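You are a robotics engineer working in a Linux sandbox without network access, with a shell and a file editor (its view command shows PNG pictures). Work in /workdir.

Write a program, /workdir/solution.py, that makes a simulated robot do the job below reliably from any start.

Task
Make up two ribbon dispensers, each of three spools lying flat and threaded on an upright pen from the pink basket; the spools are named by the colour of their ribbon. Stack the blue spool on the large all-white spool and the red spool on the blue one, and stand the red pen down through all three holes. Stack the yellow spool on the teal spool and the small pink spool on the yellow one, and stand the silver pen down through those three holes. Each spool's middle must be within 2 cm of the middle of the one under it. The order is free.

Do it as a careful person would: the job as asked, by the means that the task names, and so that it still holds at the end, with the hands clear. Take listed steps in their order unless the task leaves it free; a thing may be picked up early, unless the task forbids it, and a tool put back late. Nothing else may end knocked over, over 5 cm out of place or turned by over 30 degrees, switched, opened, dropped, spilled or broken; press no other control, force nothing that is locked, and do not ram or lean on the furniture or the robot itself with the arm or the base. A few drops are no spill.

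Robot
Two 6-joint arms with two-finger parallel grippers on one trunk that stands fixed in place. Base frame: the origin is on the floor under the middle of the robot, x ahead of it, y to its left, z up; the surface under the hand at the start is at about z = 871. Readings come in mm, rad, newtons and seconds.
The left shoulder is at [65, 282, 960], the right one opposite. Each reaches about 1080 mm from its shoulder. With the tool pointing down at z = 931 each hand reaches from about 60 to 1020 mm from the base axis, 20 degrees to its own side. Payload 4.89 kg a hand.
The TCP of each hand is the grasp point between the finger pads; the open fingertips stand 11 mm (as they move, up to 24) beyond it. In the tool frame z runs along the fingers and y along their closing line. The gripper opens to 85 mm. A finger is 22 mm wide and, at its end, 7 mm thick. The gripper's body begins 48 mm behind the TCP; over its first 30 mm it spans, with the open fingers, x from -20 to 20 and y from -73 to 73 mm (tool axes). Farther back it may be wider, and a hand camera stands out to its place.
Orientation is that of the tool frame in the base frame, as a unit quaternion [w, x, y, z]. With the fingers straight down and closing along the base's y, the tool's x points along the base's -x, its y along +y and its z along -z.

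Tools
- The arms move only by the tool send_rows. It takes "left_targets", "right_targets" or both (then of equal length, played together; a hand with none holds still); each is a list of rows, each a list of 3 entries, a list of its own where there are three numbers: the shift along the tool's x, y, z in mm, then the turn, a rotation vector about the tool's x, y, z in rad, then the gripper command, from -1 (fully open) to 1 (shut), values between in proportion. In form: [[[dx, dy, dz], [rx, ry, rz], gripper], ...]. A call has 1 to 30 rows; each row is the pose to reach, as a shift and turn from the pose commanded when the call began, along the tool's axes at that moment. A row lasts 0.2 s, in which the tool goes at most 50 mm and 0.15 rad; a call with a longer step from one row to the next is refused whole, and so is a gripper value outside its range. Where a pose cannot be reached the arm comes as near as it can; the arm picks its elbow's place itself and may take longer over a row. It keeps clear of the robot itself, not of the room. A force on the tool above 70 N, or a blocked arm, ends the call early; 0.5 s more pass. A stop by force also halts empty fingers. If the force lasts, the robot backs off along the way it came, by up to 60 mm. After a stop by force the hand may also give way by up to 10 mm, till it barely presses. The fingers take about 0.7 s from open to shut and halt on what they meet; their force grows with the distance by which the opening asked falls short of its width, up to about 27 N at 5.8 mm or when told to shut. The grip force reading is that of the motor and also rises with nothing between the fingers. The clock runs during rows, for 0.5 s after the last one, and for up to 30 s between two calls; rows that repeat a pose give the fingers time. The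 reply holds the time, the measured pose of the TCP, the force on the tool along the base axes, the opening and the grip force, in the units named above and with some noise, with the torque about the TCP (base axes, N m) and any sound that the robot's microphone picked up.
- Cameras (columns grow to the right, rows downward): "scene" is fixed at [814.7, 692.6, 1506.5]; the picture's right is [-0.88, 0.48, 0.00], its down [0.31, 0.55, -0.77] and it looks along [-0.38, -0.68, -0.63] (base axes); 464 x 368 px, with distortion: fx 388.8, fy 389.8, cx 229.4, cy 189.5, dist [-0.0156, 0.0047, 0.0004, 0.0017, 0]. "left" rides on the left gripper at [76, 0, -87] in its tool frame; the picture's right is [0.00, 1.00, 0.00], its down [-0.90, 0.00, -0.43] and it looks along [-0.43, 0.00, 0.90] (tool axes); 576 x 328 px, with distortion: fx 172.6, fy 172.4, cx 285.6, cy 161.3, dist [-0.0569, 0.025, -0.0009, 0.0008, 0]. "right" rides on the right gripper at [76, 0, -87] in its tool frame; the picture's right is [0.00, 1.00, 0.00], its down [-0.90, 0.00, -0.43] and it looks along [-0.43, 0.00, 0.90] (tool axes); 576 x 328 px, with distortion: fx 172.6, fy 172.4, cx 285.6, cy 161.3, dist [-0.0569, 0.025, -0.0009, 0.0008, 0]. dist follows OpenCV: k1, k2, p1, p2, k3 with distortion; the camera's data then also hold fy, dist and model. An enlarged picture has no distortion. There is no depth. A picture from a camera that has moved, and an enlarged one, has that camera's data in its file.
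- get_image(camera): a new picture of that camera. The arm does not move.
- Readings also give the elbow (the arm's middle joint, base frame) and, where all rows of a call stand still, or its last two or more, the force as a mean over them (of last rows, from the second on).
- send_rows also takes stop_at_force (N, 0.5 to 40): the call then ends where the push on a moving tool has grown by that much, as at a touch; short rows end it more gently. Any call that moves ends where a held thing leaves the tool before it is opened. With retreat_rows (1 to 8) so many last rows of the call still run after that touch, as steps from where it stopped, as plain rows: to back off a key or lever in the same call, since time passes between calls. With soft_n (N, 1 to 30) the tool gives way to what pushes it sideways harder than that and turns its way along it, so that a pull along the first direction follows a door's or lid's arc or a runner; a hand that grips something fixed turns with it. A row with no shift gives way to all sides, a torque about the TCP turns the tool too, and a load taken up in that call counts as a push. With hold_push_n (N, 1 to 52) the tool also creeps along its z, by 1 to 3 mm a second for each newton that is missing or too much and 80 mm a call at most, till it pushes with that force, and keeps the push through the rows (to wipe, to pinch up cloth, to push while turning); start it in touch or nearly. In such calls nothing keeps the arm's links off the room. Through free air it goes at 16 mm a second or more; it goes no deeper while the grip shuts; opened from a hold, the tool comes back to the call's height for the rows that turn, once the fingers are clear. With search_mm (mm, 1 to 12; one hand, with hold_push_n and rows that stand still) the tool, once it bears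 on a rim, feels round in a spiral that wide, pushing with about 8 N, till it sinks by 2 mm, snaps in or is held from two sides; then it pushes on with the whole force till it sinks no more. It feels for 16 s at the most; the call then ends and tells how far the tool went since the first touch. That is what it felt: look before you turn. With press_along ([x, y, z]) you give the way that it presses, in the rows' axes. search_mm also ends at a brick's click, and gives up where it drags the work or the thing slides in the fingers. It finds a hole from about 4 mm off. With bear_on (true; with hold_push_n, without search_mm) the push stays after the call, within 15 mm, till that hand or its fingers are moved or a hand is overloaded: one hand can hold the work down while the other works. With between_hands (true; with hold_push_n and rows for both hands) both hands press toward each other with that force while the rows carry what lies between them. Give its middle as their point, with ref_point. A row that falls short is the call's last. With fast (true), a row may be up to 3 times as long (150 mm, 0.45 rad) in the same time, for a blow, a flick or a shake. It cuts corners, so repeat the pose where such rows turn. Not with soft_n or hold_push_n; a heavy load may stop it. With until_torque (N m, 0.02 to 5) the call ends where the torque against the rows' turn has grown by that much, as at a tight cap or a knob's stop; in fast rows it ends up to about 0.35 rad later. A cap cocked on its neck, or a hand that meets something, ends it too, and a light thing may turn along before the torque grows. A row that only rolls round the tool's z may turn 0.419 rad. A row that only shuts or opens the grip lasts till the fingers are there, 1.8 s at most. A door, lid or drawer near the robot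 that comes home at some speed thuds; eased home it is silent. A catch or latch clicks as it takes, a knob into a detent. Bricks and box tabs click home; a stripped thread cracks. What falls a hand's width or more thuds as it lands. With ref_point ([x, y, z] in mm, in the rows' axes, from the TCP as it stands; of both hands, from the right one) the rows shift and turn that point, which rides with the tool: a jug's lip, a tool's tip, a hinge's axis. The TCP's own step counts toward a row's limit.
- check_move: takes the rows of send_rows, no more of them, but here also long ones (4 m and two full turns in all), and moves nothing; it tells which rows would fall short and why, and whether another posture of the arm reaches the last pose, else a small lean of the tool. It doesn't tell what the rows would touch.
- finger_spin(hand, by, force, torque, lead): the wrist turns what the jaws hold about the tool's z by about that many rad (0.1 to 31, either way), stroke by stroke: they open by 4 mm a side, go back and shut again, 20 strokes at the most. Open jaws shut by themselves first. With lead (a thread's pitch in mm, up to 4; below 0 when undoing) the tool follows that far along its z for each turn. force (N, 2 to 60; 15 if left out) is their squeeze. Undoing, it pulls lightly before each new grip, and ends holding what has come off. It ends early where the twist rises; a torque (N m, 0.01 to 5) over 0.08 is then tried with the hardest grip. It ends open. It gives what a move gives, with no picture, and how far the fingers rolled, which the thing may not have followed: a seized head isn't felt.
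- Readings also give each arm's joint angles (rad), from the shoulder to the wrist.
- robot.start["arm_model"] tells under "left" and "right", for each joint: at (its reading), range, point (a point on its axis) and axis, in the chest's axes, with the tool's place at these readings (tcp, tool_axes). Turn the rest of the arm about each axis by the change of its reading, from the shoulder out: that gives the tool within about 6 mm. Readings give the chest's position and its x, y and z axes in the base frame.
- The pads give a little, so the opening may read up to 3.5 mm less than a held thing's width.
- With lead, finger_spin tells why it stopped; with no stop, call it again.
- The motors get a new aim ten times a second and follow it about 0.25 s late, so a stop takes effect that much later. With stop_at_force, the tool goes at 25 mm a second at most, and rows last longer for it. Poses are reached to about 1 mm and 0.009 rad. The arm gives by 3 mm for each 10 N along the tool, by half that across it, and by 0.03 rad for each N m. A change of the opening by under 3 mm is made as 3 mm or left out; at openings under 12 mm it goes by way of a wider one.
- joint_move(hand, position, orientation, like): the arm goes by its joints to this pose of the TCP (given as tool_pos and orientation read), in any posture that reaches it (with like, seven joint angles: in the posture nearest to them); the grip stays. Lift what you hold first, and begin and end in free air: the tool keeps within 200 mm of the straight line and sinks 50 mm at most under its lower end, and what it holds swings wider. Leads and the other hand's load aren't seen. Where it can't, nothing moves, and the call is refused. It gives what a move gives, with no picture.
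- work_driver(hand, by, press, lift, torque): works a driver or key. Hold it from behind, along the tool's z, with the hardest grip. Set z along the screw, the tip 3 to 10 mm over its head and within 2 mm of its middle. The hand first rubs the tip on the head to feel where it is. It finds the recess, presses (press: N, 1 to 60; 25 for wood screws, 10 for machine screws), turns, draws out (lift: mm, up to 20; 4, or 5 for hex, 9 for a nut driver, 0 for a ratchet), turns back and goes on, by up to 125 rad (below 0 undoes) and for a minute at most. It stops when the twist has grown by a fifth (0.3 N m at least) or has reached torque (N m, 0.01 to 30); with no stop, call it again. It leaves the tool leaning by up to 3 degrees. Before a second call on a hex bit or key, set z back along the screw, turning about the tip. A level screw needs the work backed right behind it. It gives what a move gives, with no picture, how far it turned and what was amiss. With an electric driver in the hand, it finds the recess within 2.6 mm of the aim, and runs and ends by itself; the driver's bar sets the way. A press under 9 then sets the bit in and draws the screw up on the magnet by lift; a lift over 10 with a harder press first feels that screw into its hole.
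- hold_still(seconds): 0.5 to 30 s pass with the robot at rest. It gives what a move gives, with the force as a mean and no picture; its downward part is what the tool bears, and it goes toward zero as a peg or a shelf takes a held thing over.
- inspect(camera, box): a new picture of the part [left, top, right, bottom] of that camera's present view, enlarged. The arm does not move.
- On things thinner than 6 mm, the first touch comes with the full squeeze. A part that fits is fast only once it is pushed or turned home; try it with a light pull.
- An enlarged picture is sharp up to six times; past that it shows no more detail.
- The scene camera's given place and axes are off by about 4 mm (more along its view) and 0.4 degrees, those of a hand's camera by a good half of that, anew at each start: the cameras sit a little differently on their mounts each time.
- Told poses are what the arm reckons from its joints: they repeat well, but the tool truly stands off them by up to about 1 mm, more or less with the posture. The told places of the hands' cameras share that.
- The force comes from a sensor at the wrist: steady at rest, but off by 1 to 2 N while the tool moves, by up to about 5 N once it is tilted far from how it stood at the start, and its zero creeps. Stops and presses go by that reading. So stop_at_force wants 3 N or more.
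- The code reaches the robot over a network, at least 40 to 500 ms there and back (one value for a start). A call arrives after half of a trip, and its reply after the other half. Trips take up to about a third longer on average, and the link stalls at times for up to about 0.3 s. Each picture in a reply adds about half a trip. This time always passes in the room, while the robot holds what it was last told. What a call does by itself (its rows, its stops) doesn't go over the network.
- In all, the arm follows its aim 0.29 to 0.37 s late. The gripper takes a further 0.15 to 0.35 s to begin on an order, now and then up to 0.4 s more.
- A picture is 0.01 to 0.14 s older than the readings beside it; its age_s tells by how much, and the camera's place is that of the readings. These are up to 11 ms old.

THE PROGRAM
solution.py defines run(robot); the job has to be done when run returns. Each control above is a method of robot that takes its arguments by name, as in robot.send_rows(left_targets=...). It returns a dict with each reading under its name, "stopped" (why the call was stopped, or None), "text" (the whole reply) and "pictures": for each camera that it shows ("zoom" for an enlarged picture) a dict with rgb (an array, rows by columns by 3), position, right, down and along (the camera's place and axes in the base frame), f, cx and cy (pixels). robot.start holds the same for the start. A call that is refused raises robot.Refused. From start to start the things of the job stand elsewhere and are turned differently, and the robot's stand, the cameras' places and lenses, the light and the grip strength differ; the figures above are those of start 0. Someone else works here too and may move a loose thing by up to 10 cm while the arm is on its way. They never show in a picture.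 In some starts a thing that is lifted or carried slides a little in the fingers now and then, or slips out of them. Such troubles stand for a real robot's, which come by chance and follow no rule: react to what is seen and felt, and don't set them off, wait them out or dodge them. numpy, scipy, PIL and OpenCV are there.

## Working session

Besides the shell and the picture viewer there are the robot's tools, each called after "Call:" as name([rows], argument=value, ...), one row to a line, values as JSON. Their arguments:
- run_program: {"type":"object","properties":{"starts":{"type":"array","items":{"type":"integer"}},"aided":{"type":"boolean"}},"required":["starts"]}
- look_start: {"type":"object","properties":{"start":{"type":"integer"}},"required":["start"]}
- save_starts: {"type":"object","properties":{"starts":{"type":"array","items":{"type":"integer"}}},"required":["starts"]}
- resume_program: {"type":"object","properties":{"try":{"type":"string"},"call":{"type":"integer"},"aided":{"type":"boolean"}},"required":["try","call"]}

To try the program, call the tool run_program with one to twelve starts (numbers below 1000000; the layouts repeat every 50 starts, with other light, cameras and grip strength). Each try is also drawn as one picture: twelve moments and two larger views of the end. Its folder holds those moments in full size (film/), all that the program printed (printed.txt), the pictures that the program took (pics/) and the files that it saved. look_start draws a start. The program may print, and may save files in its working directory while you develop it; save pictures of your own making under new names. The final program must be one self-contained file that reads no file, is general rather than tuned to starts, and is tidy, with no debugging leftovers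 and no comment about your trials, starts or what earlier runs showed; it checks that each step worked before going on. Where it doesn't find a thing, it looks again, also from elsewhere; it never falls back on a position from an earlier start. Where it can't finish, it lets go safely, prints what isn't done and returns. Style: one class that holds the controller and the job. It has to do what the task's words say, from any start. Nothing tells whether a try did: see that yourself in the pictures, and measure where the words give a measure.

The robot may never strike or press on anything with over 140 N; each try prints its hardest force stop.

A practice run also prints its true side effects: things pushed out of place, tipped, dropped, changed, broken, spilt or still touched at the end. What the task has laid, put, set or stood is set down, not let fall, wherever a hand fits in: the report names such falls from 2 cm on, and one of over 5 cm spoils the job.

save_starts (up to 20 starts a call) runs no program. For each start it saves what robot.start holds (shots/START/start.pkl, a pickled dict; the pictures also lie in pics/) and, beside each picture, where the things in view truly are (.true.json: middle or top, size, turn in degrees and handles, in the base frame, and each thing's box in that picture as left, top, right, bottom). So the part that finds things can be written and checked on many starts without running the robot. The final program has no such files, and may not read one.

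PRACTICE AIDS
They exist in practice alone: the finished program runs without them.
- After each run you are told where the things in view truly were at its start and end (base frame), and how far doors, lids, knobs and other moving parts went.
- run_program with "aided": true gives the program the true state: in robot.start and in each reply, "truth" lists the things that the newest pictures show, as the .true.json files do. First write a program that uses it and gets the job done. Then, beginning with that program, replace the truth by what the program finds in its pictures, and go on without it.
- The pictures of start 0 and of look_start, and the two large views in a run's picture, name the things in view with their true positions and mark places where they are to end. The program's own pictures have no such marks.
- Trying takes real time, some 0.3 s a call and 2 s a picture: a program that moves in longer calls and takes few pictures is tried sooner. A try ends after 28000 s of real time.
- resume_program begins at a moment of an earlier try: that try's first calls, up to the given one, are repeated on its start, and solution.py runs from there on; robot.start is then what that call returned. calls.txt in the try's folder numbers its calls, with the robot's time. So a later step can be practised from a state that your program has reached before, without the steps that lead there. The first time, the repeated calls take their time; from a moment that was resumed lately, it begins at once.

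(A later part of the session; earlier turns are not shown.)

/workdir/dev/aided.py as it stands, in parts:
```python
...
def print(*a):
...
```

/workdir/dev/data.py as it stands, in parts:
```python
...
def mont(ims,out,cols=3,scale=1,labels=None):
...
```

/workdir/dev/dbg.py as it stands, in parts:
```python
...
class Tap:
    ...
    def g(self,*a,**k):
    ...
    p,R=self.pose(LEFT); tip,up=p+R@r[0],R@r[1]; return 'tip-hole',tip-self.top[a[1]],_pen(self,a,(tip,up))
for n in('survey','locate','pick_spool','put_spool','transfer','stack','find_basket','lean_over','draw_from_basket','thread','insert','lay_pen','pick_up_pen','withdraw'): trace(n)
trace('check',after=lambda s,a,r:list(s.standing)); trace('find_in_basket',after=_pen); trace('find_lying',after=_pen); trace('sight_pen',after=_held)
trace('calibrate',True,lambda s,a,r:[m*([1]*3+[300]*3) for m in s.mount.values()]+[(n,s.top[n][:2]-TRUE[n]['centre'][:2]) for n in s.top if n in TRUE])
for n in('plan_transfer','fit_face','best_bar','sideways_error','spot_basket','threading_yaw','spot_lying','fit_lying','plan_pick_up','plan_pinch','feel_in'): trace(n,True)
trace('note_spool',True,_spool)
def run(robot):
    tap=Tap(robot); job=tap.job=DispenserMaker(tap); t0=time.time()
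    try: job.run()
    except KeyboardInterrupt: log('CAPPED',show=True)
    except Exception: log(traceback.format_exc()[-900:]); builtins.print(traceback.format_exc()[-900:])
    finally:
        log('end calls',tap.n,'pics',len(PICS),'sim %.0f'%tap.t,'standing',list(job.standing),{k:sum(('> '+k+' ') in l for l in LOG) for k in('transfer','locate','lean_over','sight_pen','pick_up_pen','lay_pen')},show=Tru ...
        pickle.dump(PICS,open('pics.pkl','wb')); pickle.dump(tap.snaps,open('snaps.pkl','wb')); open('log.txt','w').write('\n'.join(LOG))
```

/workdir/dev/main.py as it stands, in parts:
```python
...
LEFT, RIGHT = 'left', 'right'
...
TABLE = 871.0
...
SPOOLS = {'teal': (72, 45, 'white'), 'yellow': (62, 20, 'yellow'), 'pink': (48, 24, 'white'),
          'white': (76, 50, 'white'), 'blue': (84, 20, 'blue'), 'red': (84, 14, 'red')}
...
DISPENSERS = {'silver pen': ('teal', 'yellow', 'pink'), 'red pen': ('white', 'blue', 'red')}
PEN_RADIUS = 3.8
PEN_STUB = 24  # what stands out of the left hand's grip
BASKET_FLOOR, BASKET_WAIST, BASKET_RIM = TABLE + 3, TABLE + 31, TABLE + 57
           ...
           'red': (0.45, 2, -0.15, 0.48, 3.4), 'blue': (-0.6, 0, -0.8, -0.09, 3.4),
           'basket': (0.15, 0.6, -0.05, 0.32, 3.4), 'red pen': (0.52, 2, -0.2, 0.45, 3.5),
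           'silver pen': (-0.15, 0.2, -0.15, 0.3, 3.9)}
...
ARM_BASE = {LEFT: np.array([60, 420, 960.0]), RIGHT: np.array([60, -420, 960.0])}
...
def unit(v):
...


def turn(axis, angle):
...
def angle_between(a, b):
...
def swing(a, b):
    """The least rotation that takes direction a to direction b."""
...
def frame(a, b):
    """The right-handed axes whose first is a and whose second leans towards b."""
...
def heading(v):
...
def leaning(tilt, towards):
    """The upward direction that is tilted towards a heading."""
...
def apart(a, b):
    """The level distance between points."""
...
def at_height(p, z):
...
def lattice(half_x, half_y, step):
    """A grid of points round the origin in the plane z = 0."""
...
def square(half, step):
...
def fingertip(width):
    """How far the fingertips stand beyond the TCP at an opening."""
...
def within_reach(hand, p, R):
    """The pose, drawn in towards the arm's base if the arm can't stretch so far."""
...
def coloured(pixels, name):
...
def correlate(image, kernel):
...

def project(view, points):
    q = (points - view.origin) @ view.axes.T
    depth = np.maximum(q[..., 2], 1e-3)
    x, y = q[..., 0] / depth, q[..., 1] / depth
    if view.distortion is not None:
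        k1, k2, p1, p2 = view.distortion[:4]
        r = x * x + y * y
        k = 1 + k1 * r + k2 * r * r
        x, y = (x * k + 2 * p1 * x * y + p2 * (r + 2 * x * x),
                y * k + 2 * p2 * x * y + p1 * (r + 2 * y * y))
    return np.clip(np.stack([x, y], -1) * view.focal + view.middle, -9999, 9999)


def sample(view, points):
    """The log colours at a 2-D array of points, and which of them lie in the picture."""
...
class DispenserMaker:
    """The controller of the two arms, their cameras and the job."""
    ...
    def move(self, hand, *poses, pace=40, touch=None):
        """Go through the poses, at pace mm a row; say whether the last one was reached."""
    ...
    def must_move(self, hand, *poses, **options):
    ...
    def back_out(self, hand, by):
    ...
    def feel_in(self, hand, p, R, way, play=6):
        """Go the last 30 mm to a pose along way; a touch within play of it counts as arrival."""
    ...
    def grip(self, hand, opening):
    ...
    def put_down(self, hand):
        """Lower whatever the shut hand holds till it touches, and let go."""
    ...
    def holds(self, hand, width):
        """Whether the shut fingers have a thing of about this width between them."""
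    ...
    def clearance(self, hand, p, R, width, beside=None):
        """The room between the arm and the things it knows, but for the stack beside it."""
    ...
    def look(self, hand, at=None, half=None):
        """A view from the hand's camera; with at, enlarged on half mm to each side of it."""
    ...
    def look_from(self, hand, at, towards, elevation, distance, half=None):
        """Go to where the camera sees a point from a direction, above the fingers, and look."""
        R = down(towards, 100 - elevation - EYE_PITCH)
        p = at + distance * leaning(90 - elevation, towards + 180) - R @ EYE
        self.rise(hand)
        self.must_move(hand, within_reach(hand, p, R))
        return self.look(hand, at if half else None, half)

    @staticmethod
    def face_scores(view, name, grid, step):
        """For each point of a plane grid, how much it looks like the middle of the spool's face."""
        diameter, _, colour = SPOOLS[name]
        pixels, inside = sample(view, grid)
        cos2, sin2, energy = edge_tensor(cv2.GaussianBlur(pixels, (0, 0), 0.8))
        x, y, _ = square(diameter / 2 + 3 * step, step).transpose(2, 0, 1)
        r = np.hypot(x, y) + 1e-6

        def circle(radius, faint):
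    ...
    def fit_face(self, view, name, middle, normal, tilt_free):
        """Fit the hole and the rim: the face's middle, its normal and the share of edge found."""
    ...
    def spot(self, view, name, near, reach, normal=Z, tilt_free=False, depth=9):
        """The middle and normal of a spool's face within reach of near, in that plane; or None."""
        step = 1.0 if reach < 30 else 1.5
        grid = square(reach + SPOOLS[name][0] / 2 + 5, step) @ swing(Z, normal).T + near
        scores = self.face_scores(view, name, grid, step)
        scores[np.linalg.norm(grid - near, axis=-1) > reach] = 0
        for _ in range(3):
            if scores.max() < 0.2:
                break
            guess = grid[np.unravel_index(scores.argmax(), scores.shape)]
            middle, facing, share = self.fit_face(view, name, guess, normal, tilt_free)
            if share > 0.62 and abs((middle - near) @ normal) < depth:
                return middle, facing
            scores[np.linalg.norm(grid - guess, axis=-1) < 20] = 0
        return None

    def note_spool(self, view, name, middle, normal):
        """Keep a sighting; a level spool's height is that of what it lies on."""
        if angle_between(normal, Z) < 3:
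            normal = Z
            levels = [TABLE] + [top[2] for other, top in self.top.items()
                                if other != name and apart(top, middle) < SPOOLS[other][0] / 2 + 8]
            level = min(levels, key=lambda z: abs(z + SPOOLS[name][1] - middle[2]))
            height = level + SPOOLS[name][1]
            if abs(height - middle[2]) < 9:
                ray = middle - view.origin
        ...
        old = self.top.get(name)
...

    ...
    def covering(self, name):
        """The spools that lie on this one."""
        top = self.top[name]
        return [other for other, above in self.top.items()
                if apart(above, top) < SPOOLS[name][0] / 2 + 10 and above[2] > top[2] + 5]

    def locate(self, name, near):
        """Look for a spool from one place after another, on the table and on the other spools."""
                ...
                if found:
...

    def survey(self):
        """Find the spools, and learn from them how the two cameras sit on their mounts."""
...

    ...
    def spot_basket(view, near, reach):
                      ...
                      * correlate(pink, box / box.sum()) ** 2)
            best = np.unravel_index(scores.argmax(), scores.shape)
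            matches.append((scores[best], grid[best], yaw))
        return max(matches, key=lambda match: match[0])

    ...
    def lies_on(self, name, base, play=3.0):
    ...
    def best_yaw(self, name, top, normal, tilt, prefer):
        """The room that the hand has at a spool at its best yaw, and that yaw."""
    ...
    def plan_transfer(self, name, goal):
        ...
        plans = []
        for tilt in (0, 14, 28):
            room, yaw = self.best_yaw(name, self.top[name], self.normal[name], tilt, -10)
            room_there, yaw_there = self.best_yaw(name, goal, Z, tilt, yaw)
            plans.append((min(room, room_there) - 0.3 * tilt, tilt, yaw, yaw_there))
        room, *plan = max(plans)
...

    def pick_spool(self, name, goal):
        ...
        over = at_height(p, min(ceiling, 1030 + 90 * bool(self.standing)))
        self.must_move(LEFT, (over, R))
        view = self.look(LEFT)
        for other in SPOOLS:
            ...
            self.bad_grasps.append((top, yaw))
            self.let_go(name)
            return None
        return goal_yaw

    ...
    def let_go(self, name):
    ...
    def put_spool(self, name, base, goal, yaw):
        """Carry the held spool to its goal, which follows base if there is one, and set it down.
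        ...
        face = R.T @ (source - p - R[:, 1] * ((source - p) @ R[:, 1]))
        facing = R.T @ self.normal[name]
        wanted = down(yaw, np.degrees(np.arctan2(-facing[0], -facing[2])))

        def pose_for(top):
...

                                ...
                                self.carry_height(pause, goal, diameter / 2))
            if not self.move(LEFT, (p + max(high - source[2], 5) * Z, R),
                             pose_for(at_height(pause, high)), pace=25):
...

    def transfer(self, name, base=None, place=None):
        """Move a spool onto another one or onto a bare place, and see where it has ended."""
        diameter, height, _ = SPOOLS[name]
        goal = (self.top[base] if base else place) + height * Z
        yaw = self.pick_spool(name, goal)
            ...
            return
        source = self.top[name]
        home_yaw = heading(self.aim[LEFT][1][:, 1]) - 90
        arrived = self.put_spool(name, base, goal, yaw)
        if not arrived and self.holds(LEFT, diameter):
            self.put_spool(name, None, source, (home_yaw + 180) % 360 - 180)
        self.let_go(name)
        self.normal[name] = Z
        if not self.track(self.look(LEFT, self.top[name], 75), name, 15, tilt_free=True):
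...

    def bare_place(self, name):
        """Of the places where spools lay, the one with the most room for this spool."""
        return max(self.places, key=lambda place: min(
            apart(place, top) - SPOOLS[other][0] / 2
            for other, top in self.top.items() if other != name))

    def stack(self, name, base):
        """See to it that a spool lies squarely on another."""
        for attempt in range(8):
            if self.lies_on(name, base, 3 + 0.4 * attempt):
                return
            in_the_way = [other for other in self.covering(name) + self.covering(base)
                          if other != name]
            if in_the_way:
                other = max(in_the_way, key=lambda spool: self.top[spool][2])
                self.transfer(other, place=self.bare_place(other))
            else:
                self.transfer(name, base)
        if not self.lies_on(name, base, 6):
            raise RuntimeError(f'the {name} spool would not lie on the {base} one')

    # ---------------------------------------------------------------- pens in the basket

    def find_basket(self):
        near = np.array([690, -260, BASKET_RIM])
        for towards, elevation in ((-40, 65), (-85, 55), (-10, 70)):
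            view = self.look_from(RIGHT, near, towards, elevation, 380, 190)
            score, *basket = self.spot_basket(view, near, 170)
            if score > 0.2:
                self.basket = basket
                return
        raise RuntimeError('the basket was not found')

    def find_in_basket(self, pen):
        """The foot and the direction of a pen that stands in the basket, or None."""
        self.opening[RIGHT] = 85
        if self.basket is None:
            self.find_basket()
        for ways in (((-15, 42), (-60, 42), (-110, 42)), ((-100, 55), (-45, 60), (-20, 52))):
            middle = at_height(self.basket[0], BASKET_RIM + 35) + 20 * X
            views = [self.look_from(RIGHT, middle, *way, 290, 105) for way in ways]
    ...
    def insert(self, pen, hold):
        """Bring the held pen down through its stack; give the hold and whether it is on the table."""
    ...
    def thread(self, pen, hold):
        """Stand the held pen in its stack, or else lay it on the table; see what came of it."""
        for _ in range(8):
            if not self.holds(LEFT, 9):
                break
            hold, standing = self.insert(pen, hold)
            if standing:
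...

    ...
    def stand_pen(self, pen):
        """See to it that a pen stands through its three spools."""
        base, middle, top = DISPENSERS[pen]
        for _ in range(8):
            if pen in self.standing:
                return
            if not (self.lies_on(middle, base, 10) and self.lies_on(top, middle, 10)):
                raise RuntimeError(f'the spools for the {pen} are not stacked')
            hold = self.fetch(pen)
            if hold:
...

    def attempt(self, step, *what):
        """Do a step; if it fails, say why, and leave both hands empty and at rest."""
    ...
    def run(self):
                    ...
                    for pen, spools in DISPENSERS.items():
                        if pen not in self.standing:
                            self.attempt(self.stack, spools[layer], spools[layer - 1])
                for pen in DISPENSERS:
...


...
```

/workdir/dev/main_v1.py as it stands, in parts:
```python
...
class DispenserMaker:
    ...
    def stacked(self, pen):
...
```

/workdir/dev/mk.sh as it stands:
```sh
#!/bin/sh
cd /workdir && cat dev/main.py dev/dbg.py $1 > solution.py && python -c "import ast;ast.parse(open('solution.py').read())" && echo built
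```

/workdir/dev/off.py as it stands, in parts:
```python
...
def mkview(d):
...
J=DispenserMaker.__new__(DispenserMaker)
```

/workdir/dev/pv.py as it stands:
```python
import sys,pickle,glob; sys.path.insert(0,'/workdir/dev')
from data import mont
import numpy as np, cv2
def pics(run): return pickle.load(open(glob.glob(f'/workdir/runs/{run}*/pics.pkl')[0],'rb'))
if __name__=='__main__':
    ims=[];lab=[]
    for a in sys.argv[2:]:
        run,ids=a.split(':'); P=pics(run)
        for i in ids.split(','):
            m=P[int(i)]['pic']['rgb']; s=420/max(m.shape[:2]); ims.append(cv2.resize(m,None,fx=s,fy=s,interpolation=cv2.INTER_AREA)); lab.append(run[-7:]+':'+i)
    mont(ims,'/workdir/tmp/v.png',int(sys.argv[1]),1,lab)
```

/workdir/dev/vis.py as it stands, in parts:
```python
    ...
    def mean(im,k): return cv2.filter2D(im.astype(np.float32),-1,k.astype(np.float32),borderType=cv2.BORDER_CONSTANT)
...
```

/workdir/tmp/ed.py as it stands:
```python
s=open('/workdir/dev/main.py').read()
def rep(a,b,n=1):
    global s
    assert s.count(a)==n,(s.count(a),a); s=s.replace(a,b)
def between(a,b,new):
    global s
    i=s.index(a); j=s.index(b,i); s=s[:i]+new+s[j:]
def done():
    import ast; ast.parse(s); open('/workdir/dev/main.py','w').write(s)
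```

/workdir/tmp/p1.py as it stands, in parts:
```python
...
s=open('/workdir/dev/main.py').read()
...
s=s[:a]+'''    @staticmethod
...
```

View /workdir/tmp/v.png

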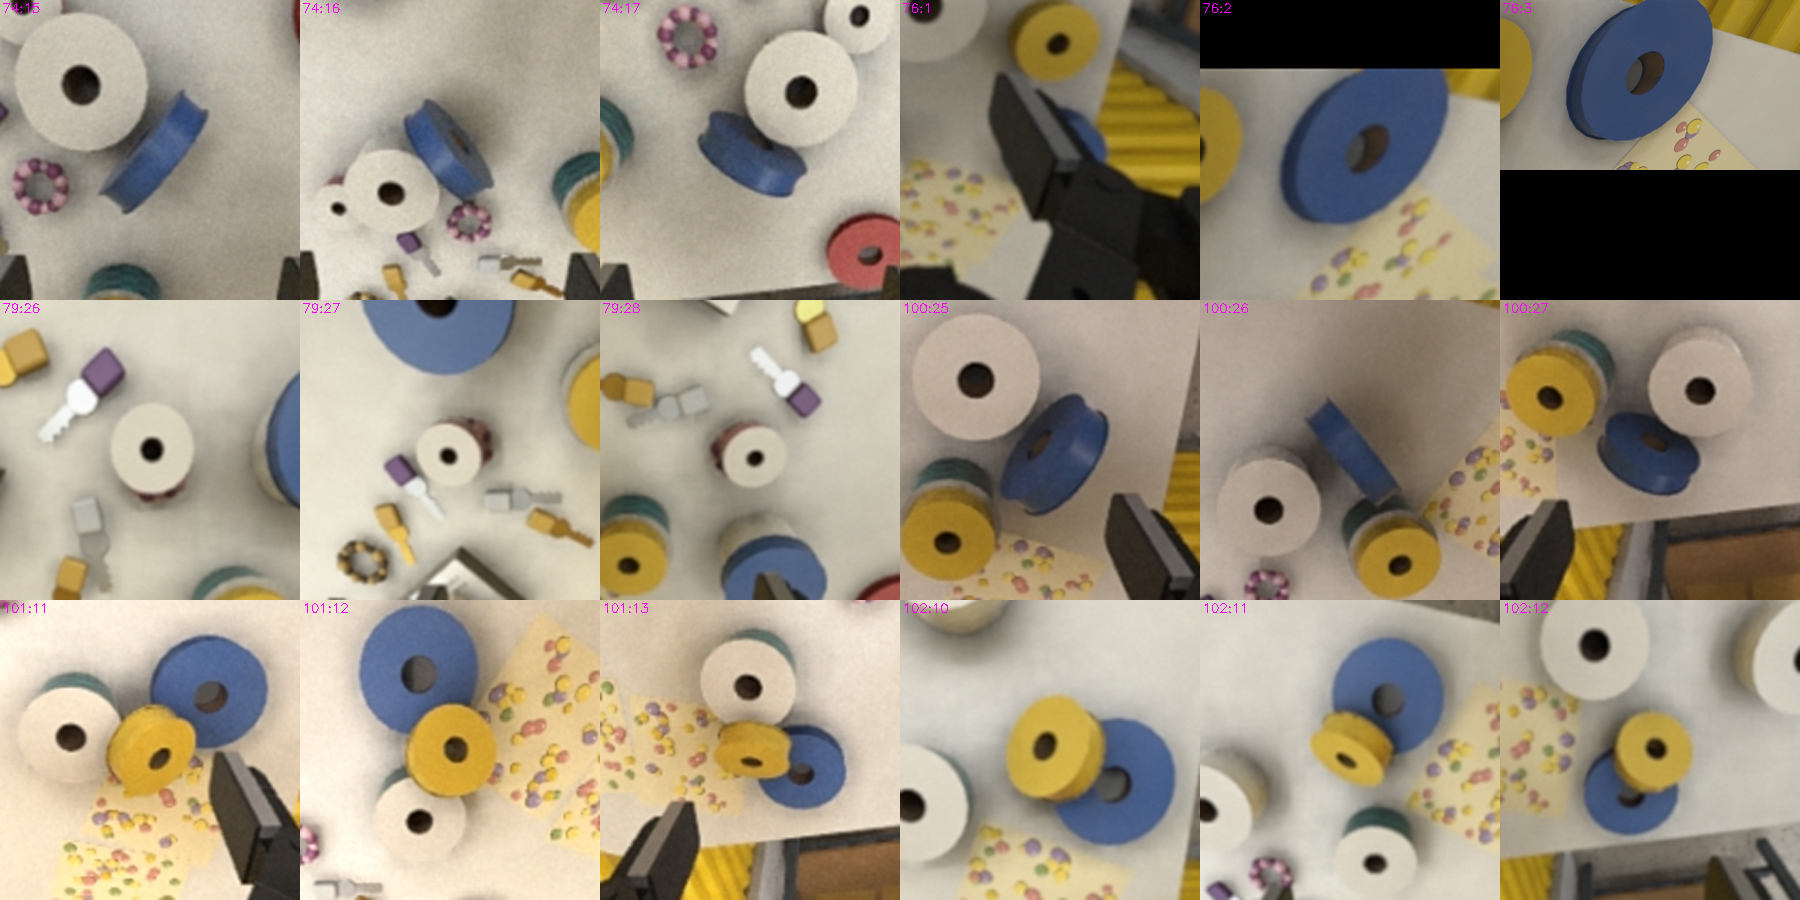

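```bash
cd /workdir && cat > tmp/w5.py <<'E'
import sys; sys.path.insert(0,'/workdir/dev')
from off import *
ims=[];lab=[]
for run in ('71','72','73','75','77','78'):
    P=pics('014_start'+run)
    for d in P:
        if d['ctx'].endswith('sight_pen silver pen yellow') or ('sight_pen silver' in d['ctx'] and d['cam']=='right'):
            v=mkview(d); t=d['T'].get('pink')
            if not t: continue
            c=np.array(t['centre'],float); o=unit(at_height(v.origin-c,0))
            pts=np.array([[c+21*turn(Z,a)@o+z*Z for a in range(-50,51,10)] for z in(-6,-3,0,3)])
            px=sample(v,pts)[0].reshape(-1,3); print(run,np.percentile(px[:,0]-px[:,1],[5,50,95]),np.percentile(px[:,1]-px[:,2],[5,50,95]),np.percentile(px.max(1),[5,50,95]))
            m=d['pic']['rgb']; s=300/max(m.shape[:2]); ims.append(cv2.resize(m,None,fx=s,fy=s,interpolation=cv2.INTER_AREA)); lab.append(run); break
mont(ims,'/workdir/tmp/v.png',6,1,lab)
E
dev/py tmp/w5.py
```

```text
71 [0.36 0.42 0.45] [-0.02  0.02  0.12] [5.08 5.16 5.23]
72 [0.37 0.4  0.44] [0.   0.04 0.16] [4.93 5.05 5.12]
73 [0.37 0.4  0.44] [0.   0.03 0.15] [4.74 4.86 4.95]
75 [0.4  0.43 0.47] [-0.01  0.03  0.21] [4.79 5.03 5.13]
77 [0.35 0.39 0.44] [-0.03  0.01  0.13] [4.78 4.9  4.98]
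78 [0.43 0.46 0.49] [-0.    0.03  0.17] [5.04 5.13 5.18]
```

View /workdir/tmp/v.png

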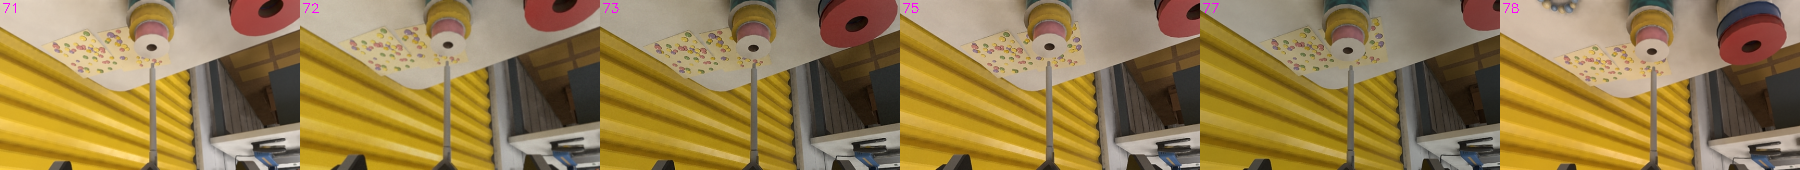

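```bash
cd /workdir && cat > tmp/e6.py <<'E'
import sys; sys.path.insert(0,'/workdir/tmp')
from ed import *
rep("""           'basket': (0.15""","""           'pink': (0.27, 0.6, -0.12, 0.22, 3.6),
           'basket': (0.15""")
rep('''    def note_spool(self''','''    def slanted_faces(self, view, name, near, reach, step):
        """The scores, middles and normals of the best matches with a face that slants any way."""
        sight = unit(near - view.origin)
        half = reach + SPOOLS[name][0] / 2
        matches = []
        for slant, height in product((0, 25, 38, 48, 56), (25, 45)):
            for towards in np.linspace(0, 360, slant // 2 + 1, endpoint=False):
                axes = swing(Z, -sight) @ turn(Z, towards) @ turn(Y, slant)
                grid = lattice(half / np.cos(np.radians(slant)), half, step) @ axes.T
                grid += at_height(near, TABLE + height) - sight * grid[..., 2:] / sight[2]
                matches.append((*peak(self.face_scores(view, name, grid, step), grid), axes[:, 2]))
        return sorted(matches, key=lambda match: -match[0])[:6]

    def spot_on_rim(self, views, name, near):
        """The middle and normal of the face of a spool that stands on its rim, or None. All views
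        show its ribbon as a strip at the height of its top."""
        diameter, height, _ = SPOOLS[name]
        x, y, _ = np.abs(square(diameter / 2, 1.5)).transpose(2, 0, 1)
        strip = (x < 0.3 * diameter) & (y < height / 2 - 2)
        flanks = (x < 0.3 * diameter) & (abs(y - height / 2 - 7) < 3)
        matches = []
        for yaw in range(0, 180, 4):
            grid = square(220, 1.5) @ turn(Z, yaw).T + at_height(near, TABLE + 0.87 * diameter)
            shown = [coloured(pixels, name) & inside
                     for pixels, inside in (sample(view, grid) for view in views)]
            scores = correlate(np.mean(shown, 0) ** 3, strip / strip.sum() - flanks / flanks.sum())
            matches.append((*peak(scores, grid), turn(Z, yaw) @ Y))
        score, place, normal = max(matches, key=lambda match: match[0])
        return score, place, normal

    def note_spool(self''')
rep('''def project(view''','''def peak(scores, grid):
    """The highest score, and its point of the grid."""
    return scores.max(), grid[np.unravel_index(scores.argmax(), scores.shape)]


def project(view''')
done()
E
dev/py tmp/e6.py; cat > tmp/w6.py <<'E'
import sys; sys.path.insert(0,'/workdir/dev')
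from off import *
for run,name in (('74','blue'),('76','blue'),('79','pink'),('100','blue'),('101','yellow'),('102','yellow')):
    P=pics('014_start'+run)
    ids=[i for i,d in enumerate(P) if 'locate '+name in d['ctx'] and 'survey' not in d['ctx'] and not d['zoom']]
    for grp in (ids[:5],ids[-5:]):
        T=[P[i]['T'][name] for i in grp if name in P[i]['T']][0]; c=np.array(T['centre'],float)
        print('==',run,name,c,T['tilt'],T['yaw'])
        near=at_height(c+[40,-50,0],TABLE+20)
        V=[mkview(P[i]) for i in grp]
        t=time.time(); print('  rim',J.spot_on_rim(V,name,near),round(time.time()-t,1))
        if grp[0]!=ids[0]: continue
        for v in V:
            t=time.time(); s,p,n=J.slanted_faces(v,name,near,150,2)[0]; t=time.time()-t
            fits=[J.fit_face(v,name,m,n,True) for _,m,n in J.slanted_faces(v,name,p,10,1.5)]
            m,n,sh=max(fits,key=lambda f:f[2])
            print('  %.2f'%s,p,'fit err',m-n*SPOOLS[name][1]/2-c,'tilt %.0f az %.0f share %.2f'%(angle_between(n,Z),heading(n),sh),round(t,1))
E
dev/py tmp/w6.py
```

```text
== 74 blue [685. 235. 911.] 90 -39.0
  rim (np.float32(0.98496974), array([678.89, 237.4 , 944.08]), array([-0.64, -0.77,  0.  ])) 6.4
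  0.03 [686.91 248.4  896.  ] fit err [  0.13   9.11 -26.74] tilt 46 az 58 share 0.46 9.6
  0.04 [692.15 236.12 896.  ] fit err [  0.94  -1.9  -12.92] tilt 54 az 61 share 0.58 7.9
  0.05 [677.23 233.93 896.  ] fit err [-1.47  0.64 -4.99] tilt 76 az -126 share 0.63 8.3
  0.03 [668.43 231.74 896.  ] fit err [ -5.7   18.62 -27.21] tilt 41 az -134 share 0.67 8.8
  0.03 [681.37 233.29 896.  ] fit err [-0.4   1.82 -3.48] tilt 64 az -143 share 0.61 7.9
== 74 blue [685. 235. 911.] 90 -39.0
  rim (np.float32(0.98496974), array([678.89, 237.4 , 944.08]), array([-0.64, -0.77,  0.  ])) 5.2
== 76 blue [785. 279. 906.] 44 107.0
  rim (np.float32(0.74238294), array([761.11, 266.34, 944.08]), array([-0.74, -0.67,  0.  ])) 6.4
  0.22 [798.74 288.13 896.  ] fit err [ 1.2   0.43 -0.4 ] tilt 41 az 44 share 0.93 8.8
  0.73 [794.28 280.06 896.  ] fit err [-0.47  0.37  1.  ] tilt 45 az 42 share 0.98 8.6
  0.05 [793.43 292.47 896.  ] fit err [ 9.18 10.88  2.59] tilt 71 az -125 share 0.53 10.4
  0.07 [805.89 278.89 896.  ] fit err [12.62  7.07  7.71] tilt 70 az -175 share 0.63 10.6
  0.21 [797.09 289.38 896.  ] fit err [ 3.17  2.21 -5.84] tilt 39 az 42 share 0.90 9.6
== 76 blue [785. 279. 906.] 44 107.0
  rim (np.float32(0.7449752), array([762.86, 263.98, 944.08]), array([-0.69, -0.72,  0.  ])) 6.2
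== 79 pink [711.  98. 895.] 0 -119.0
  rim (np.float32(0.30053443), array([ 786.42, -240.45,  912.76]), array([-0.79,  0.62,  0.  ])) 4.7
  0.91 [710.33  98.3  896.  ] fit err [-0.02  0.67  0.9 ] tilt 2 az -49 share 1.00 9.1
  0.89 [708.2   94.44 896.  ] fit err [-0.52  0.17 -0.22] tilt 3 az 28 share 1.00 9.1
  0.93 [708.63 103.24 896.  ] fit err [ 0.4  -0.41  2.01] tilt 0 az 38 share 1.00 9.5
  0.92 [714.86  94.89 896.  ] fit err [ 0.37 -0.11 -1.04] tilt 2 az 110 share 1.00 8.7
  0.93 [712.61 100.46 896.  ] fit err [ 0.7   2.58 -3.98] tilt 4 az -79 share 1.00 8.5
== 79 pink [711.  98. 895.] 0 -119.0
  rim (np.float32(0.30614173), array([ 712.04, -243.23,  912.76]), array([-0.79, -0.62,  0.  ])) 5.4
== 100 blue [704. 248. 911.] 90 -37.0
  rim (np.float32(0.8193416), array([699.42, 248.93, 944.08]), array([-0.59, -0.81,  0.  ])) 7.4
  0.12 [705.32 241.53 896.  ] fit err [-17.42 -18.95  15.51] tilt 44 az 65 share 0.53 11.4
  0.04 [713.87 216.88 896.  ] fit err [ 11.85 -45.92 -46.6 ] tilt 43 az 44 share 0.50 8.9
  0.28 [704.47 248.69 896.  ] fit err [ 1.14 -0.95  0.31] tilt 90 az -127 share 0.82 8.5
  0.04 [722.75 251.54 896.  ] fit err [12.6  13.32  1.86] tilt 55 az -139 share 0.58 8.6
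  0.07 [713.82 253.18 896.  ] fit err [-19.   -23.7   24.83] tilt 36 az 60 share 0.56 8.6
== 100 blue [704. 248. 911.] 90 -37.0
  rim (np.float32(0.81893665), array([699.42, 248.93, 944.08]), array([-0.59, -0.81,  0.  ])) 4.7
== 101 yellow [882. 215. 915.] 31 96.0
  rim (np.float32(0.5865091), array([892.48, 204.85, 924.94]), array([-0.64,  0.77,  0.  ])) 4.7
  0.59 [897.37 223.71 896.  ] fit err [-1.29 -0.59 -0.13] tilt 31 az 72 share 0.82 8.0
  0.77 [887.61 212.14 896.  ] fit err [-0.63 -0.97 -0.89] tilt 31 az 70 share 0.94 7.6
  0.48 [890.71 234.87 896.  ] fit err [-1.21  0.54 -1.13] tilt 31 az 72 share 0.90 7.8
  0.58 [901.7 213.4 896. ] fit err [-1.39 -0.55  0.59] tilt 31 az 70 share 0.96 8.7
  0.47 [896.05 226.07 896.  ] fit err [-2.29 -0.67  1.29] tilt 31 az 71 share 0.92 8.2
== 101 yellow [905. 240. 901.] 90 86.0
  rim (np.float32(0.72248363), array([1104.73,    1.9 ,  924.94]), array([-0.14,  0.99,  0.  ])) 4.8
== 102 yellow [739. 199. 898.] 42 154.0
  rim (np.float32(0.968), array([985.75,  95.25, 924.94]), array([-1.  ,  0.03,  0.  ])) 4.7
  0.75 [735.81 195.14 896.  ] fit err [ 0.2   0.68 -2.23] tilt 42 az -115 share 0.97 7.9
  0.41 [734.93 190.33 896.  ] fit err [-0.55 -0.94 -3.21] tilt 42 az -115 share 0.97 7.5
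  0.81 [735.04 199.14 896.  ] fit err [-0.26  1.05 -0.6 ] tilt 42 az -117 share 0.96 6.7
  0.56 [739.88 190.86 896.  ] fit err [ 4.06 -2.83 -8.88] tilt 42 az -117 share 0.98 6.7
  0.71 [737.27 196.96 896.  ] fit err [ 0.5   1.97 -5.5 ] tilt 42 az -115 share 0.97 7.0
== 102 yellow [727. 173. 900.] 90 156.0
  rim (np.float32(0.9403818), array([986.73, 136.24, 924.94]), array([-0.97,  0.24,  0.  ])) 4.8
```

```bash
cd /workdir && cat > tmp/e7.py <<'E'
import sys; sys.path.insert(0,'/workdir/tmp')
from ed import *
between('''        x, y, _ = np.abs(square(diameter / 2, 1.5))''','''    def note_spool(self''','''        x, y, _ = square(diameter / 2, 1.5).transpose(2, 0, 1)
        bands = [(abs(x) < 0.35 * diameter) & (abs(y - offset) < half) for offset, half in
                 ((0, height / 2 - 2), (height / 2 + 7, 3), (-height / 2 - 7, 3))]
        matches = []
        for yaw in range(0, 180, 4):
            grid = square(220, 1.5) @ turn(Z, yaw).T + at_height(near, TABLE + 0.87 * diameter)
            shown = np.mean([coloured(pixels, name) | ~inside
                             for pixels, inside in (sample(view, grid) for view in views)], 0)
            strip, one, other = (correlate(shown ** 3, band / band.sum()) for band in bands)
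            scores = (strip - np.maximum(one, other)) * (apart(grid, near) < 190)
            matches.append((*peak(scores, grid), turn(Z, yaw) @ Y))
        score, place, normal = max(matches, key=lambda match: match[0])
        return score, place, normal

''')
done()
E
dev/py tmp/e7.py; cat > tmp/w7.py <<'E'
import sys; sys.path.insert(0,'/workdir/dev')
from off import *
for run,name in (('74','blue'),('76','blue'),('79','pink'),('100','blue'),('101','yellow'),('102','yellow')):
    P=pics('014_start'+run)
    ids=[i for i,d in enumerate(P) if 'locate '+name in d['ctx'] and 'survey' not in d['ctx'] and not d['zoom']]
    for grp in (ids[:5],ids[-5:]):
        T=[P[i]['T'][name] for i in grp if name in P[i]['T']][0]; c=np.array(T['centre'],float)
        near=at_height(c+[40,-50,0],TABLE+20)
        V=[mkview(P[i]) for i in grp]
        print('==',run,name,c,T['tilt'],T['yaw'],J.spot_on_rim(V,name,near),'others',[round(float(J.spot_on_rim(V,n,near)[0]),2) for n in('yellow','blue','red','pink') if n!=name])
E
dev/py tmp/w7.py
```

```text
== 74 blue [685. 235. 911.] 90 -39.0 (np.float32(0.9195571), array([677.74, 238.36, 944.08]), array([-0.64, -0.77,  0.  ])) others [0.4, 0.22, 0.01]
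== 74 blue [685. 235. 911.] 90 -39.0 (np.float32(0.9173194), array([677.74, 238.36, 944.08]), array([-0.64, -0.77,  0.  ])) others [0.73, 0.27, 0.13]
== 76 blue [785. 279. 906.] 44 107.0 (np.float32(0.59571564), array([762.22, 267.34, 944.08]), array([-0.74, -0.67,  0.  ])) others [0.39, 0.22, 0.04]
== 76 blue [785. 279. 906.] 44 107.0 (np.float32(0.6044569), array([766.06, 262.98, 944.08]), array([-0.69, -0.72,  0.  ])) others [0.7, 0.28, 0.1]
== 79 pink [711.  98. 895.] 0 -119.0 (np.float32(0.017230768), array([619.69, -60.03, 912.76]), array([-0.69,  0.72,  0.  ])) others [0.26, 0.62, 0.05]
== 79 pink [711.  98. 895.] 0 -119.0 (np.float32(0.012147157), array([756.9 , 237.79, 912.76]), array([-0.9 , -0.44,  0.  ])) others [0.4, 0.01, 0.27]
== 100 blue [704. 248. 911.] 90 -37.0 (np.float32(0.65920746), array([697.11, 247.13, 944.08]), array([-0.64, -0.77,  0.  ])) others [0.49, 0.07, 0.02]
== 100 blue [704. 248. 911.] 90 -37.0 (np.float32(0.65340793), array([697.11, 247.13, 944.08]), array([-0.64, -0.77,  0.  ])) others [0.63, 0.07, 0.14]
== 101 yellow [882. 215. 915.] 31 96.0 (np.float32(0.2768526), array([926.55, 350.93, 924.94]), array([-0.64,  0.77,  0.  ])) others [0.22, 0.0, 0.01]
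== 101 yellow [905. 240. 901.] 90 86.0 (np.float32(0.64202505), array([900.59, 235.08, 924.94]), array([-0.97,  0.24,  0.  ])) others [0.0, 0.0, 0.01]
== 102 yellow [739. 199. 898.] 42 154.0 (np.float32(0.5492664), array([737.67, 203.01, 924.94]), array([-0.07, -1.  ,  0.  ])) others [0.33, 0.01, 0.02]
== 102 yellow [727. 173. 900.] 90 156.0 (np.float32(0.83197486), array([727.13, 173.59, 924.94]), array([-0.41, -0.91,  0.  ])) others [0.02, 0.2, 0.16]
```

```bash
cd /workdir && cat > tmp/e8.py <<'E'
import sys; sys.path.insert(0,'/workdir/tmp')
from ed import *
rep('''PEN_RADIUS = 3.8
''','''BASES = [spools[0] for spools in DISPENSERS.values()]
PEN_RADIUS = 3.8
''')
rep('''        score, place, normal = max(matches, key=lambda match: match[0])
        return score, place, normal
''','''        score, place, normal = max(matches, key=lambda match: match[0])
        nearest = min((top for other, top in self.top.items() if other != name),
                      key=lambda top: apart(top, place), default=near)
        if score < 0.5 or apart(nearest, place) < 38:
            return None
        normal *= np.sign(normal @ (place - nearest))  # it has tipped off the nearest spool
        return at_height(place, TABLE + diameter / 2) + height / 2 * normal, normal
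''')
rep('''            guess = grid[np.unravel_index(scores.argmax(), scores.shape)]
''','''            guess = peak(scores, grid)[1]
''')
rep('''            best = np.unravel_index(scores.argmax(), scores.shape)
            matches.append((scores[best], grid[best], yaw))
''','''            matches.append((*peak(scores, grid), yaw))
''')
rep('''            best = np.unravel_index(scores.argmax(), scores.shape)
            matches.append((scores[best], grid[best], turn(Z, yaw) @ X))
''','''            matches.append((*peak(scores, grid), turn(Z, yaw) @ X))
''')
rep('''        return [other for other, above in self.top.items()
                if apart(above, top) < SPOOLS[name][0] / 2 + 10 and above[2] > top[2] + 5]
''','''        return [other for other, above in self.top.items() if other not in BASES
                and apart(above, top) < SPOOLS[name][0] / 2 + 10 and above[2] > top[2] + 5]
''')
between('''    def locate(self''','''    def survey(self''','''    def find_level(self, view, name, near, reach):
        """Look for a spool on the table and on the other spools, and then closely at it."""
        options = [(near, reach)] + [(top + SPOOLS[name][1] * Z, 60)
                                     for other, top in self.top.items() if other != name]
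        for place, reach in options:
            found = self.spot(view, name, place, reach)
            if found:
                return self.spot(self.look(LEFT, found[0], 70), name, found[0], 12,
                                 tilt_free=True, depth=15)
        return None

    def find_slanted(self, view, name, near):
        """Look for a spool that leans or lies on something else, and then closely at it."""
        score, place, _ = self.slanted_faces(view, name, near, 150, 2)[0]
        if score < 0.2:
            return None
        view = self.look(LEFT, place, 70)
        *face, share = max((self.fit_face(view, name, middle, normal, True) for _, middle, normal
                            in self.slanted_faces(view, name, place, 10, 1.5)),
                           key=lambda fit: fit[2])
        return face if share > 0.7 else None

    def locate(self, name, near):
        """Look for a spool from one place after another."""
        near = at_height(near, TABLE + SPOOLS[name][1])
        views = []
        for towards, elevation, distance in ((0, 80, 250), (-80, 70, 300), (80, 70, 300),
                                             (-30, 55, 380), (40, 75, 420)):
            views.append(self.look_from(LEFT, near, towards, elevation, distance))
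            found = self.find_level(views[-1], name, near, 0.8 * distance)
            if not found and name not in BASES:
                found = self.find_slanted(views[-1], name, near)
            if found:
                break
        if not found and name not in BASES:
            found = self.spot_on_rim(views, name, near)
        if not found:
            raise RuntimeError(f'the {name} spool was not found')
        self.note_spool(views[-1], name, *found)

''')
rep('''    @staticmethod
    def spool_grasp(''','''    def stacked(self, spools):
        return all(self.lies_on(upper, lower, 10) for lower, upper in zip(spools, spools[1:]))

    @staticmethod
    def spool_grasp(''')
rep('''        for tilt in (0, 14, 28):
            room, yaw''','''        leans = angle_between(self.normal[name], Z) > 15
        for tilt in (0, 14, 28, -14, -28) if leans else (0, 14, 28):
            room, yaw''')
rep('''min(room, room_there) - 0.3 * tilt, tilt''','''min(room, room_there) - 0.3 * abs(tilt), tilt''')
rep('''        self.must_move(LEFT, (over, R))
        view = self.look(LEFT)''','''        self.must_move(LEFT, within_reach(LEFT, over, R))
        view = self.look(LEFT)''')
rep('''        facing = R.T @ self.normal[name]
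        wanted''','''        facing = R.T @ self.normal[name]
        sag = diameter / 2 * np.hypot(*self.normal[name][:2])
        wanted''')
rep('''max(high - source[2], 5) * Z, R)''','''max(high + sag - source[2], 5) * Z, R)''')
between('''        source = self.top[name]
        home_yaw''','''        self.let_go(name)
        self.normal[name] = Z''','''        arrived = self.put_spool(name, base, goal, yaw)
        if not arrived and self.holds(LEFT, diameter):
            home = self.bare_place(name) + height * Z
            self.put_spool(name, None, home, self.best_yaw(name, home, Z, 0, yaw)[1])
''')
between('''    def bare_place(self''','''    def stack(self''','''    def bare_place(self, name):
        """Of the places where spools lay, a near one with room for this spool."""
        def merit(place):
            gaps = [apart(place, top) - SPOOLS[other][0] / 2
                    for other, top in self.top.items() if other != name]
            return min(*gaps, 85) - 0.03 * apart(place, ARM_BASE[LEFT])

        return max(self.places, key=merit)

    def lay_flat(self, name):
        """Take a spool that stands on its rim by its faces, and lean it over at a bare place."""
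        diameter, height, _ = SPOOLS[name]
        top, normal, width = self.top[name], self.normal[name], height + 24
        place = self.bare_place(name) + 0.35 * (diameter + height) * Z

        def pose_for(middle, facing):
            R = frame(facing, -Z)[:, [2, 0, 1]]
            return middle - (diameter / 2 - 15 + fingertip(width)) * R[:, 2], R

        plans = []
        for side, towards in product((-1, 1), range(-90, 91, 30)):
            poses = (pose_for(top - height / 2 * normal, side * normal),
                     pose_for(place, side * leaning(45, towards)))
            room = min(self.clearance(LEFT, p + rise * Z, R, width, top)
                       for p, R in poses for rise in (0, 60))
            plans.append((room + 0.1 * self.clearance(LEFT, *poses[1], 60, top), poses))
        (p, R), (q, Q) = poses = max(plans, key=lambda plan: plan[0])[1]
        above = [within_reach(LEFT, at_height(point, 1090 + 80 * bool(self.standing)), axes)
                 for point, axes in poses]
        self.rise(LEFT)
        self.opening[LEFT] = width
        self.must_move(LEFT, above[0])
        if self.feel_in(LEFT, p, R, R[:, 2]):
            self.grip(LEFT, 0)
            if self.holds(LEFT, height):
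                self.move(LEFT, (p + 50 * Z, R), *above, (q + 40 * Z, Q), pace=25)
            self.put_down(LEFT)
        near = self.aim[LEFT][0]
        self.back_out(LEFT, 50)
        self.locate(name, near)

''')
between('''            in_the_way = [other for''','''        if not self.lies_on(name, base, 6)''','''            others = [other for other in self.covering(name) + self.covering(base)
                      if other != name]
            spool = max(others, key=lambda other: self.top[other][2], default=name)
            if angle_between(self.normal[spool], Z) > 60:
                self.lay_flat(spool)
            else:
                self.transfer(spool, None if others else base)
''')
rep('''    def transfer(self, name, base=None, place=None):
        """Move a spool onto another one or onto a bare place, and see where it has ended."""''','''    def transfer(self, name, base):
        """Move a spool onto another one or else onto a bare place, and see where it has ended."""''')
rep('''(self.top[base] if base else place)''','''(self.top[base] if base else self.bare_place(name))''')
rep('''        base, middle, top = DISPENSERS[pen]
        for _ in range(8):
            if pen in self.standing:
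                return
            if not (self.lies_on(middle, base, 10) and self.lies_on(top, middle, 10)):
                raise RuntimeError(f'the spools for the {pen} are not stacked')
''','''        for _ in range(8):
            if pen in self.standing or not self.stacked(DISPENSERS[pen]):
                return
''')
rep('''                        if pen not in self.standing:
                            self.attempt(self.stack''','''                        if pen not in self.standing and self.stacked(spools[:layer]):
                            self.attempt(self.stack''')
done()
E
dev/py tmp/e8.py && sed -i "s/'lay_pen','pick_up_pen','withdraw'/'lay_pen','pick_up_pen','withdraw','lay_flat'/; s/'plan_pinch','feel_in')/'plan_pinch','feel_in','spot_on_rim','find_slanted')/; s/'pick_up_pen','lay_pen')}/'pick_up_pen','lay_pen','lay_flat')}/" dev/dbg.py && dev/py -c "
import sys; sys.path.insert(0,'dev')
from main import *
for f in (X,leaning(45,0),-leaning(45,0)):
    R=frame(f,-Z)[:,[2,0,1]]; print(R.round(2),np.linalg.det(R))
"; grep -n "HARNESS" runs/014_start{74,76,79,100,101,102}/log.txt | cut -c1-60; sed -n 40,50p runs/014_start74/calls.txt | cut -c1-150
```

```text
[[ 0.  1.  0.]
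 [ 1.  0.  0.]
 [ 0.  0. -1.]] 1.0
[[ 0.    0.71  0.71]
 [ 1.    0.    0.  ]
 [ 0.    0.71 -0.71]] 1.0
[[ 0.   -0.71  0.71]
 [-1.   -0.    0.  ]
 [ 0.   -0.71 -0.71]] 1.0
runs/014_start74/log.txt:136:#44 86.6 l [679.7, 240.4, 949.2
runs/014_start74/log.txt:227:#92 175.4 l [694.5, 325.5, 979.
runs/014_start76/log.txt:98:#33 62.4 l [868.4, 196.6, 948.7]
runs/014_start76/log.txt:185:#70 116.9 l [730.6, 238.7, 947.
runs/014_start79/log.txt:134:#44 84.8 l [724.1, 211.5, 949.0
runs/014_start79/log.txt:213:#79 142.8 l [784.6, 93.5, 977.0
runs/014_start100/log.txt:89:#26 64.5 l [784.0, 248.2, 950.6
runs/014_start100/log.txt:184:#69 156.7 l [653.1, 200.4, 963
runs/014_start101/log.txt:94:#28 73.5 l [867.8, 161.5, 957.7
runs/014_start102/log.txt:88:#26 56.3 l [782.1, 186.2, 951.1
runs/014_start102/log.txt:277:#114 217.3 l [579.0, 239.2, 96
40 80.2 s send_rows
41 82.5 s send_rows
42 82.7 s inspect
43 84.9 s send_rows
44 86.6 s send_rows
45 88.4 s send_rows
46 90.5 s send_rows
47 90.6 s inspect
48 92.3 s send_rows
49 94.6 s send_rows
50 94.7 s get_image
```

```bash
cd /workdir && cat > dev/h4.py <<'E'

def plan_drops(g): return {n:g.uniform(32,72) for n in ['yellow','blue','pink','red'] if g.uniform()<0.75}
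def _drop(s,k):
    if 'left_targets' not in k or not s.ctx or s.job.opening[LEFT]!=0 or 'stop_at_force' in k: return
    w=s.ctx[-1].split()
    if w[0]!='put_spool' or len(w)<3 or w[1] not in s.plan: return
    rows=k['left_targets']; p,R=s.job.aim[LEFT]; P=p+np.array([r[0] for r in rows])@R.T
    lim=s.plan[w[1]]-(12 if w[1]=='pink' else 0); d=apart(P,s.job.top[w[2]]); hit=np.flatnonzero(d<lim)
    if not len(hit): return
    i=hit[0]; s.plan.pop(w[1]); rows=[list(r) for r in rows[:i+1]]
    d0=apart(p,s.job.top[w[2]]) if i==0 else d[i-1]; a=np.array(rows[i-1][:2]) if i else np.zeros((2,3)); f=np.clip((d0-lim)/(d0-d[i]),0,1)
    rows[i][:2]=(a+(np.array(rows[i][:2])-a)*f).tolist()
    s.r.send_rows(left_targets=rows); r=s.r.send_rows(left_targets=[[[0,0,0],[0,0,0],-1]]); r=s.r.send_rows(left_targets=[[[0,0,-25],[0,0,0],-1],[[0,0,-40],[0,0,0],-1]]);  r=s.r.send_rows(left_targets=[[[0,0,0],[0,0,0],1]]); s.n+=3
    r['stopped']='HARNESS let go of %s at %.0f'%(w[1],lim); return r
Tap.drop=_drop
DispenserMaker.stand_pen=lambda self,pen: self.standing.update({pen:at_height(self.top[DISPENSERS[pen][0]],TABLE)}) if all(self.stacked(s) for s in DISPENSERS.values()) else None
DispenserMaker.check=lambda self,pen: None
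E
sh dev/mk.sh dev/h4.py
```

```text
built
```

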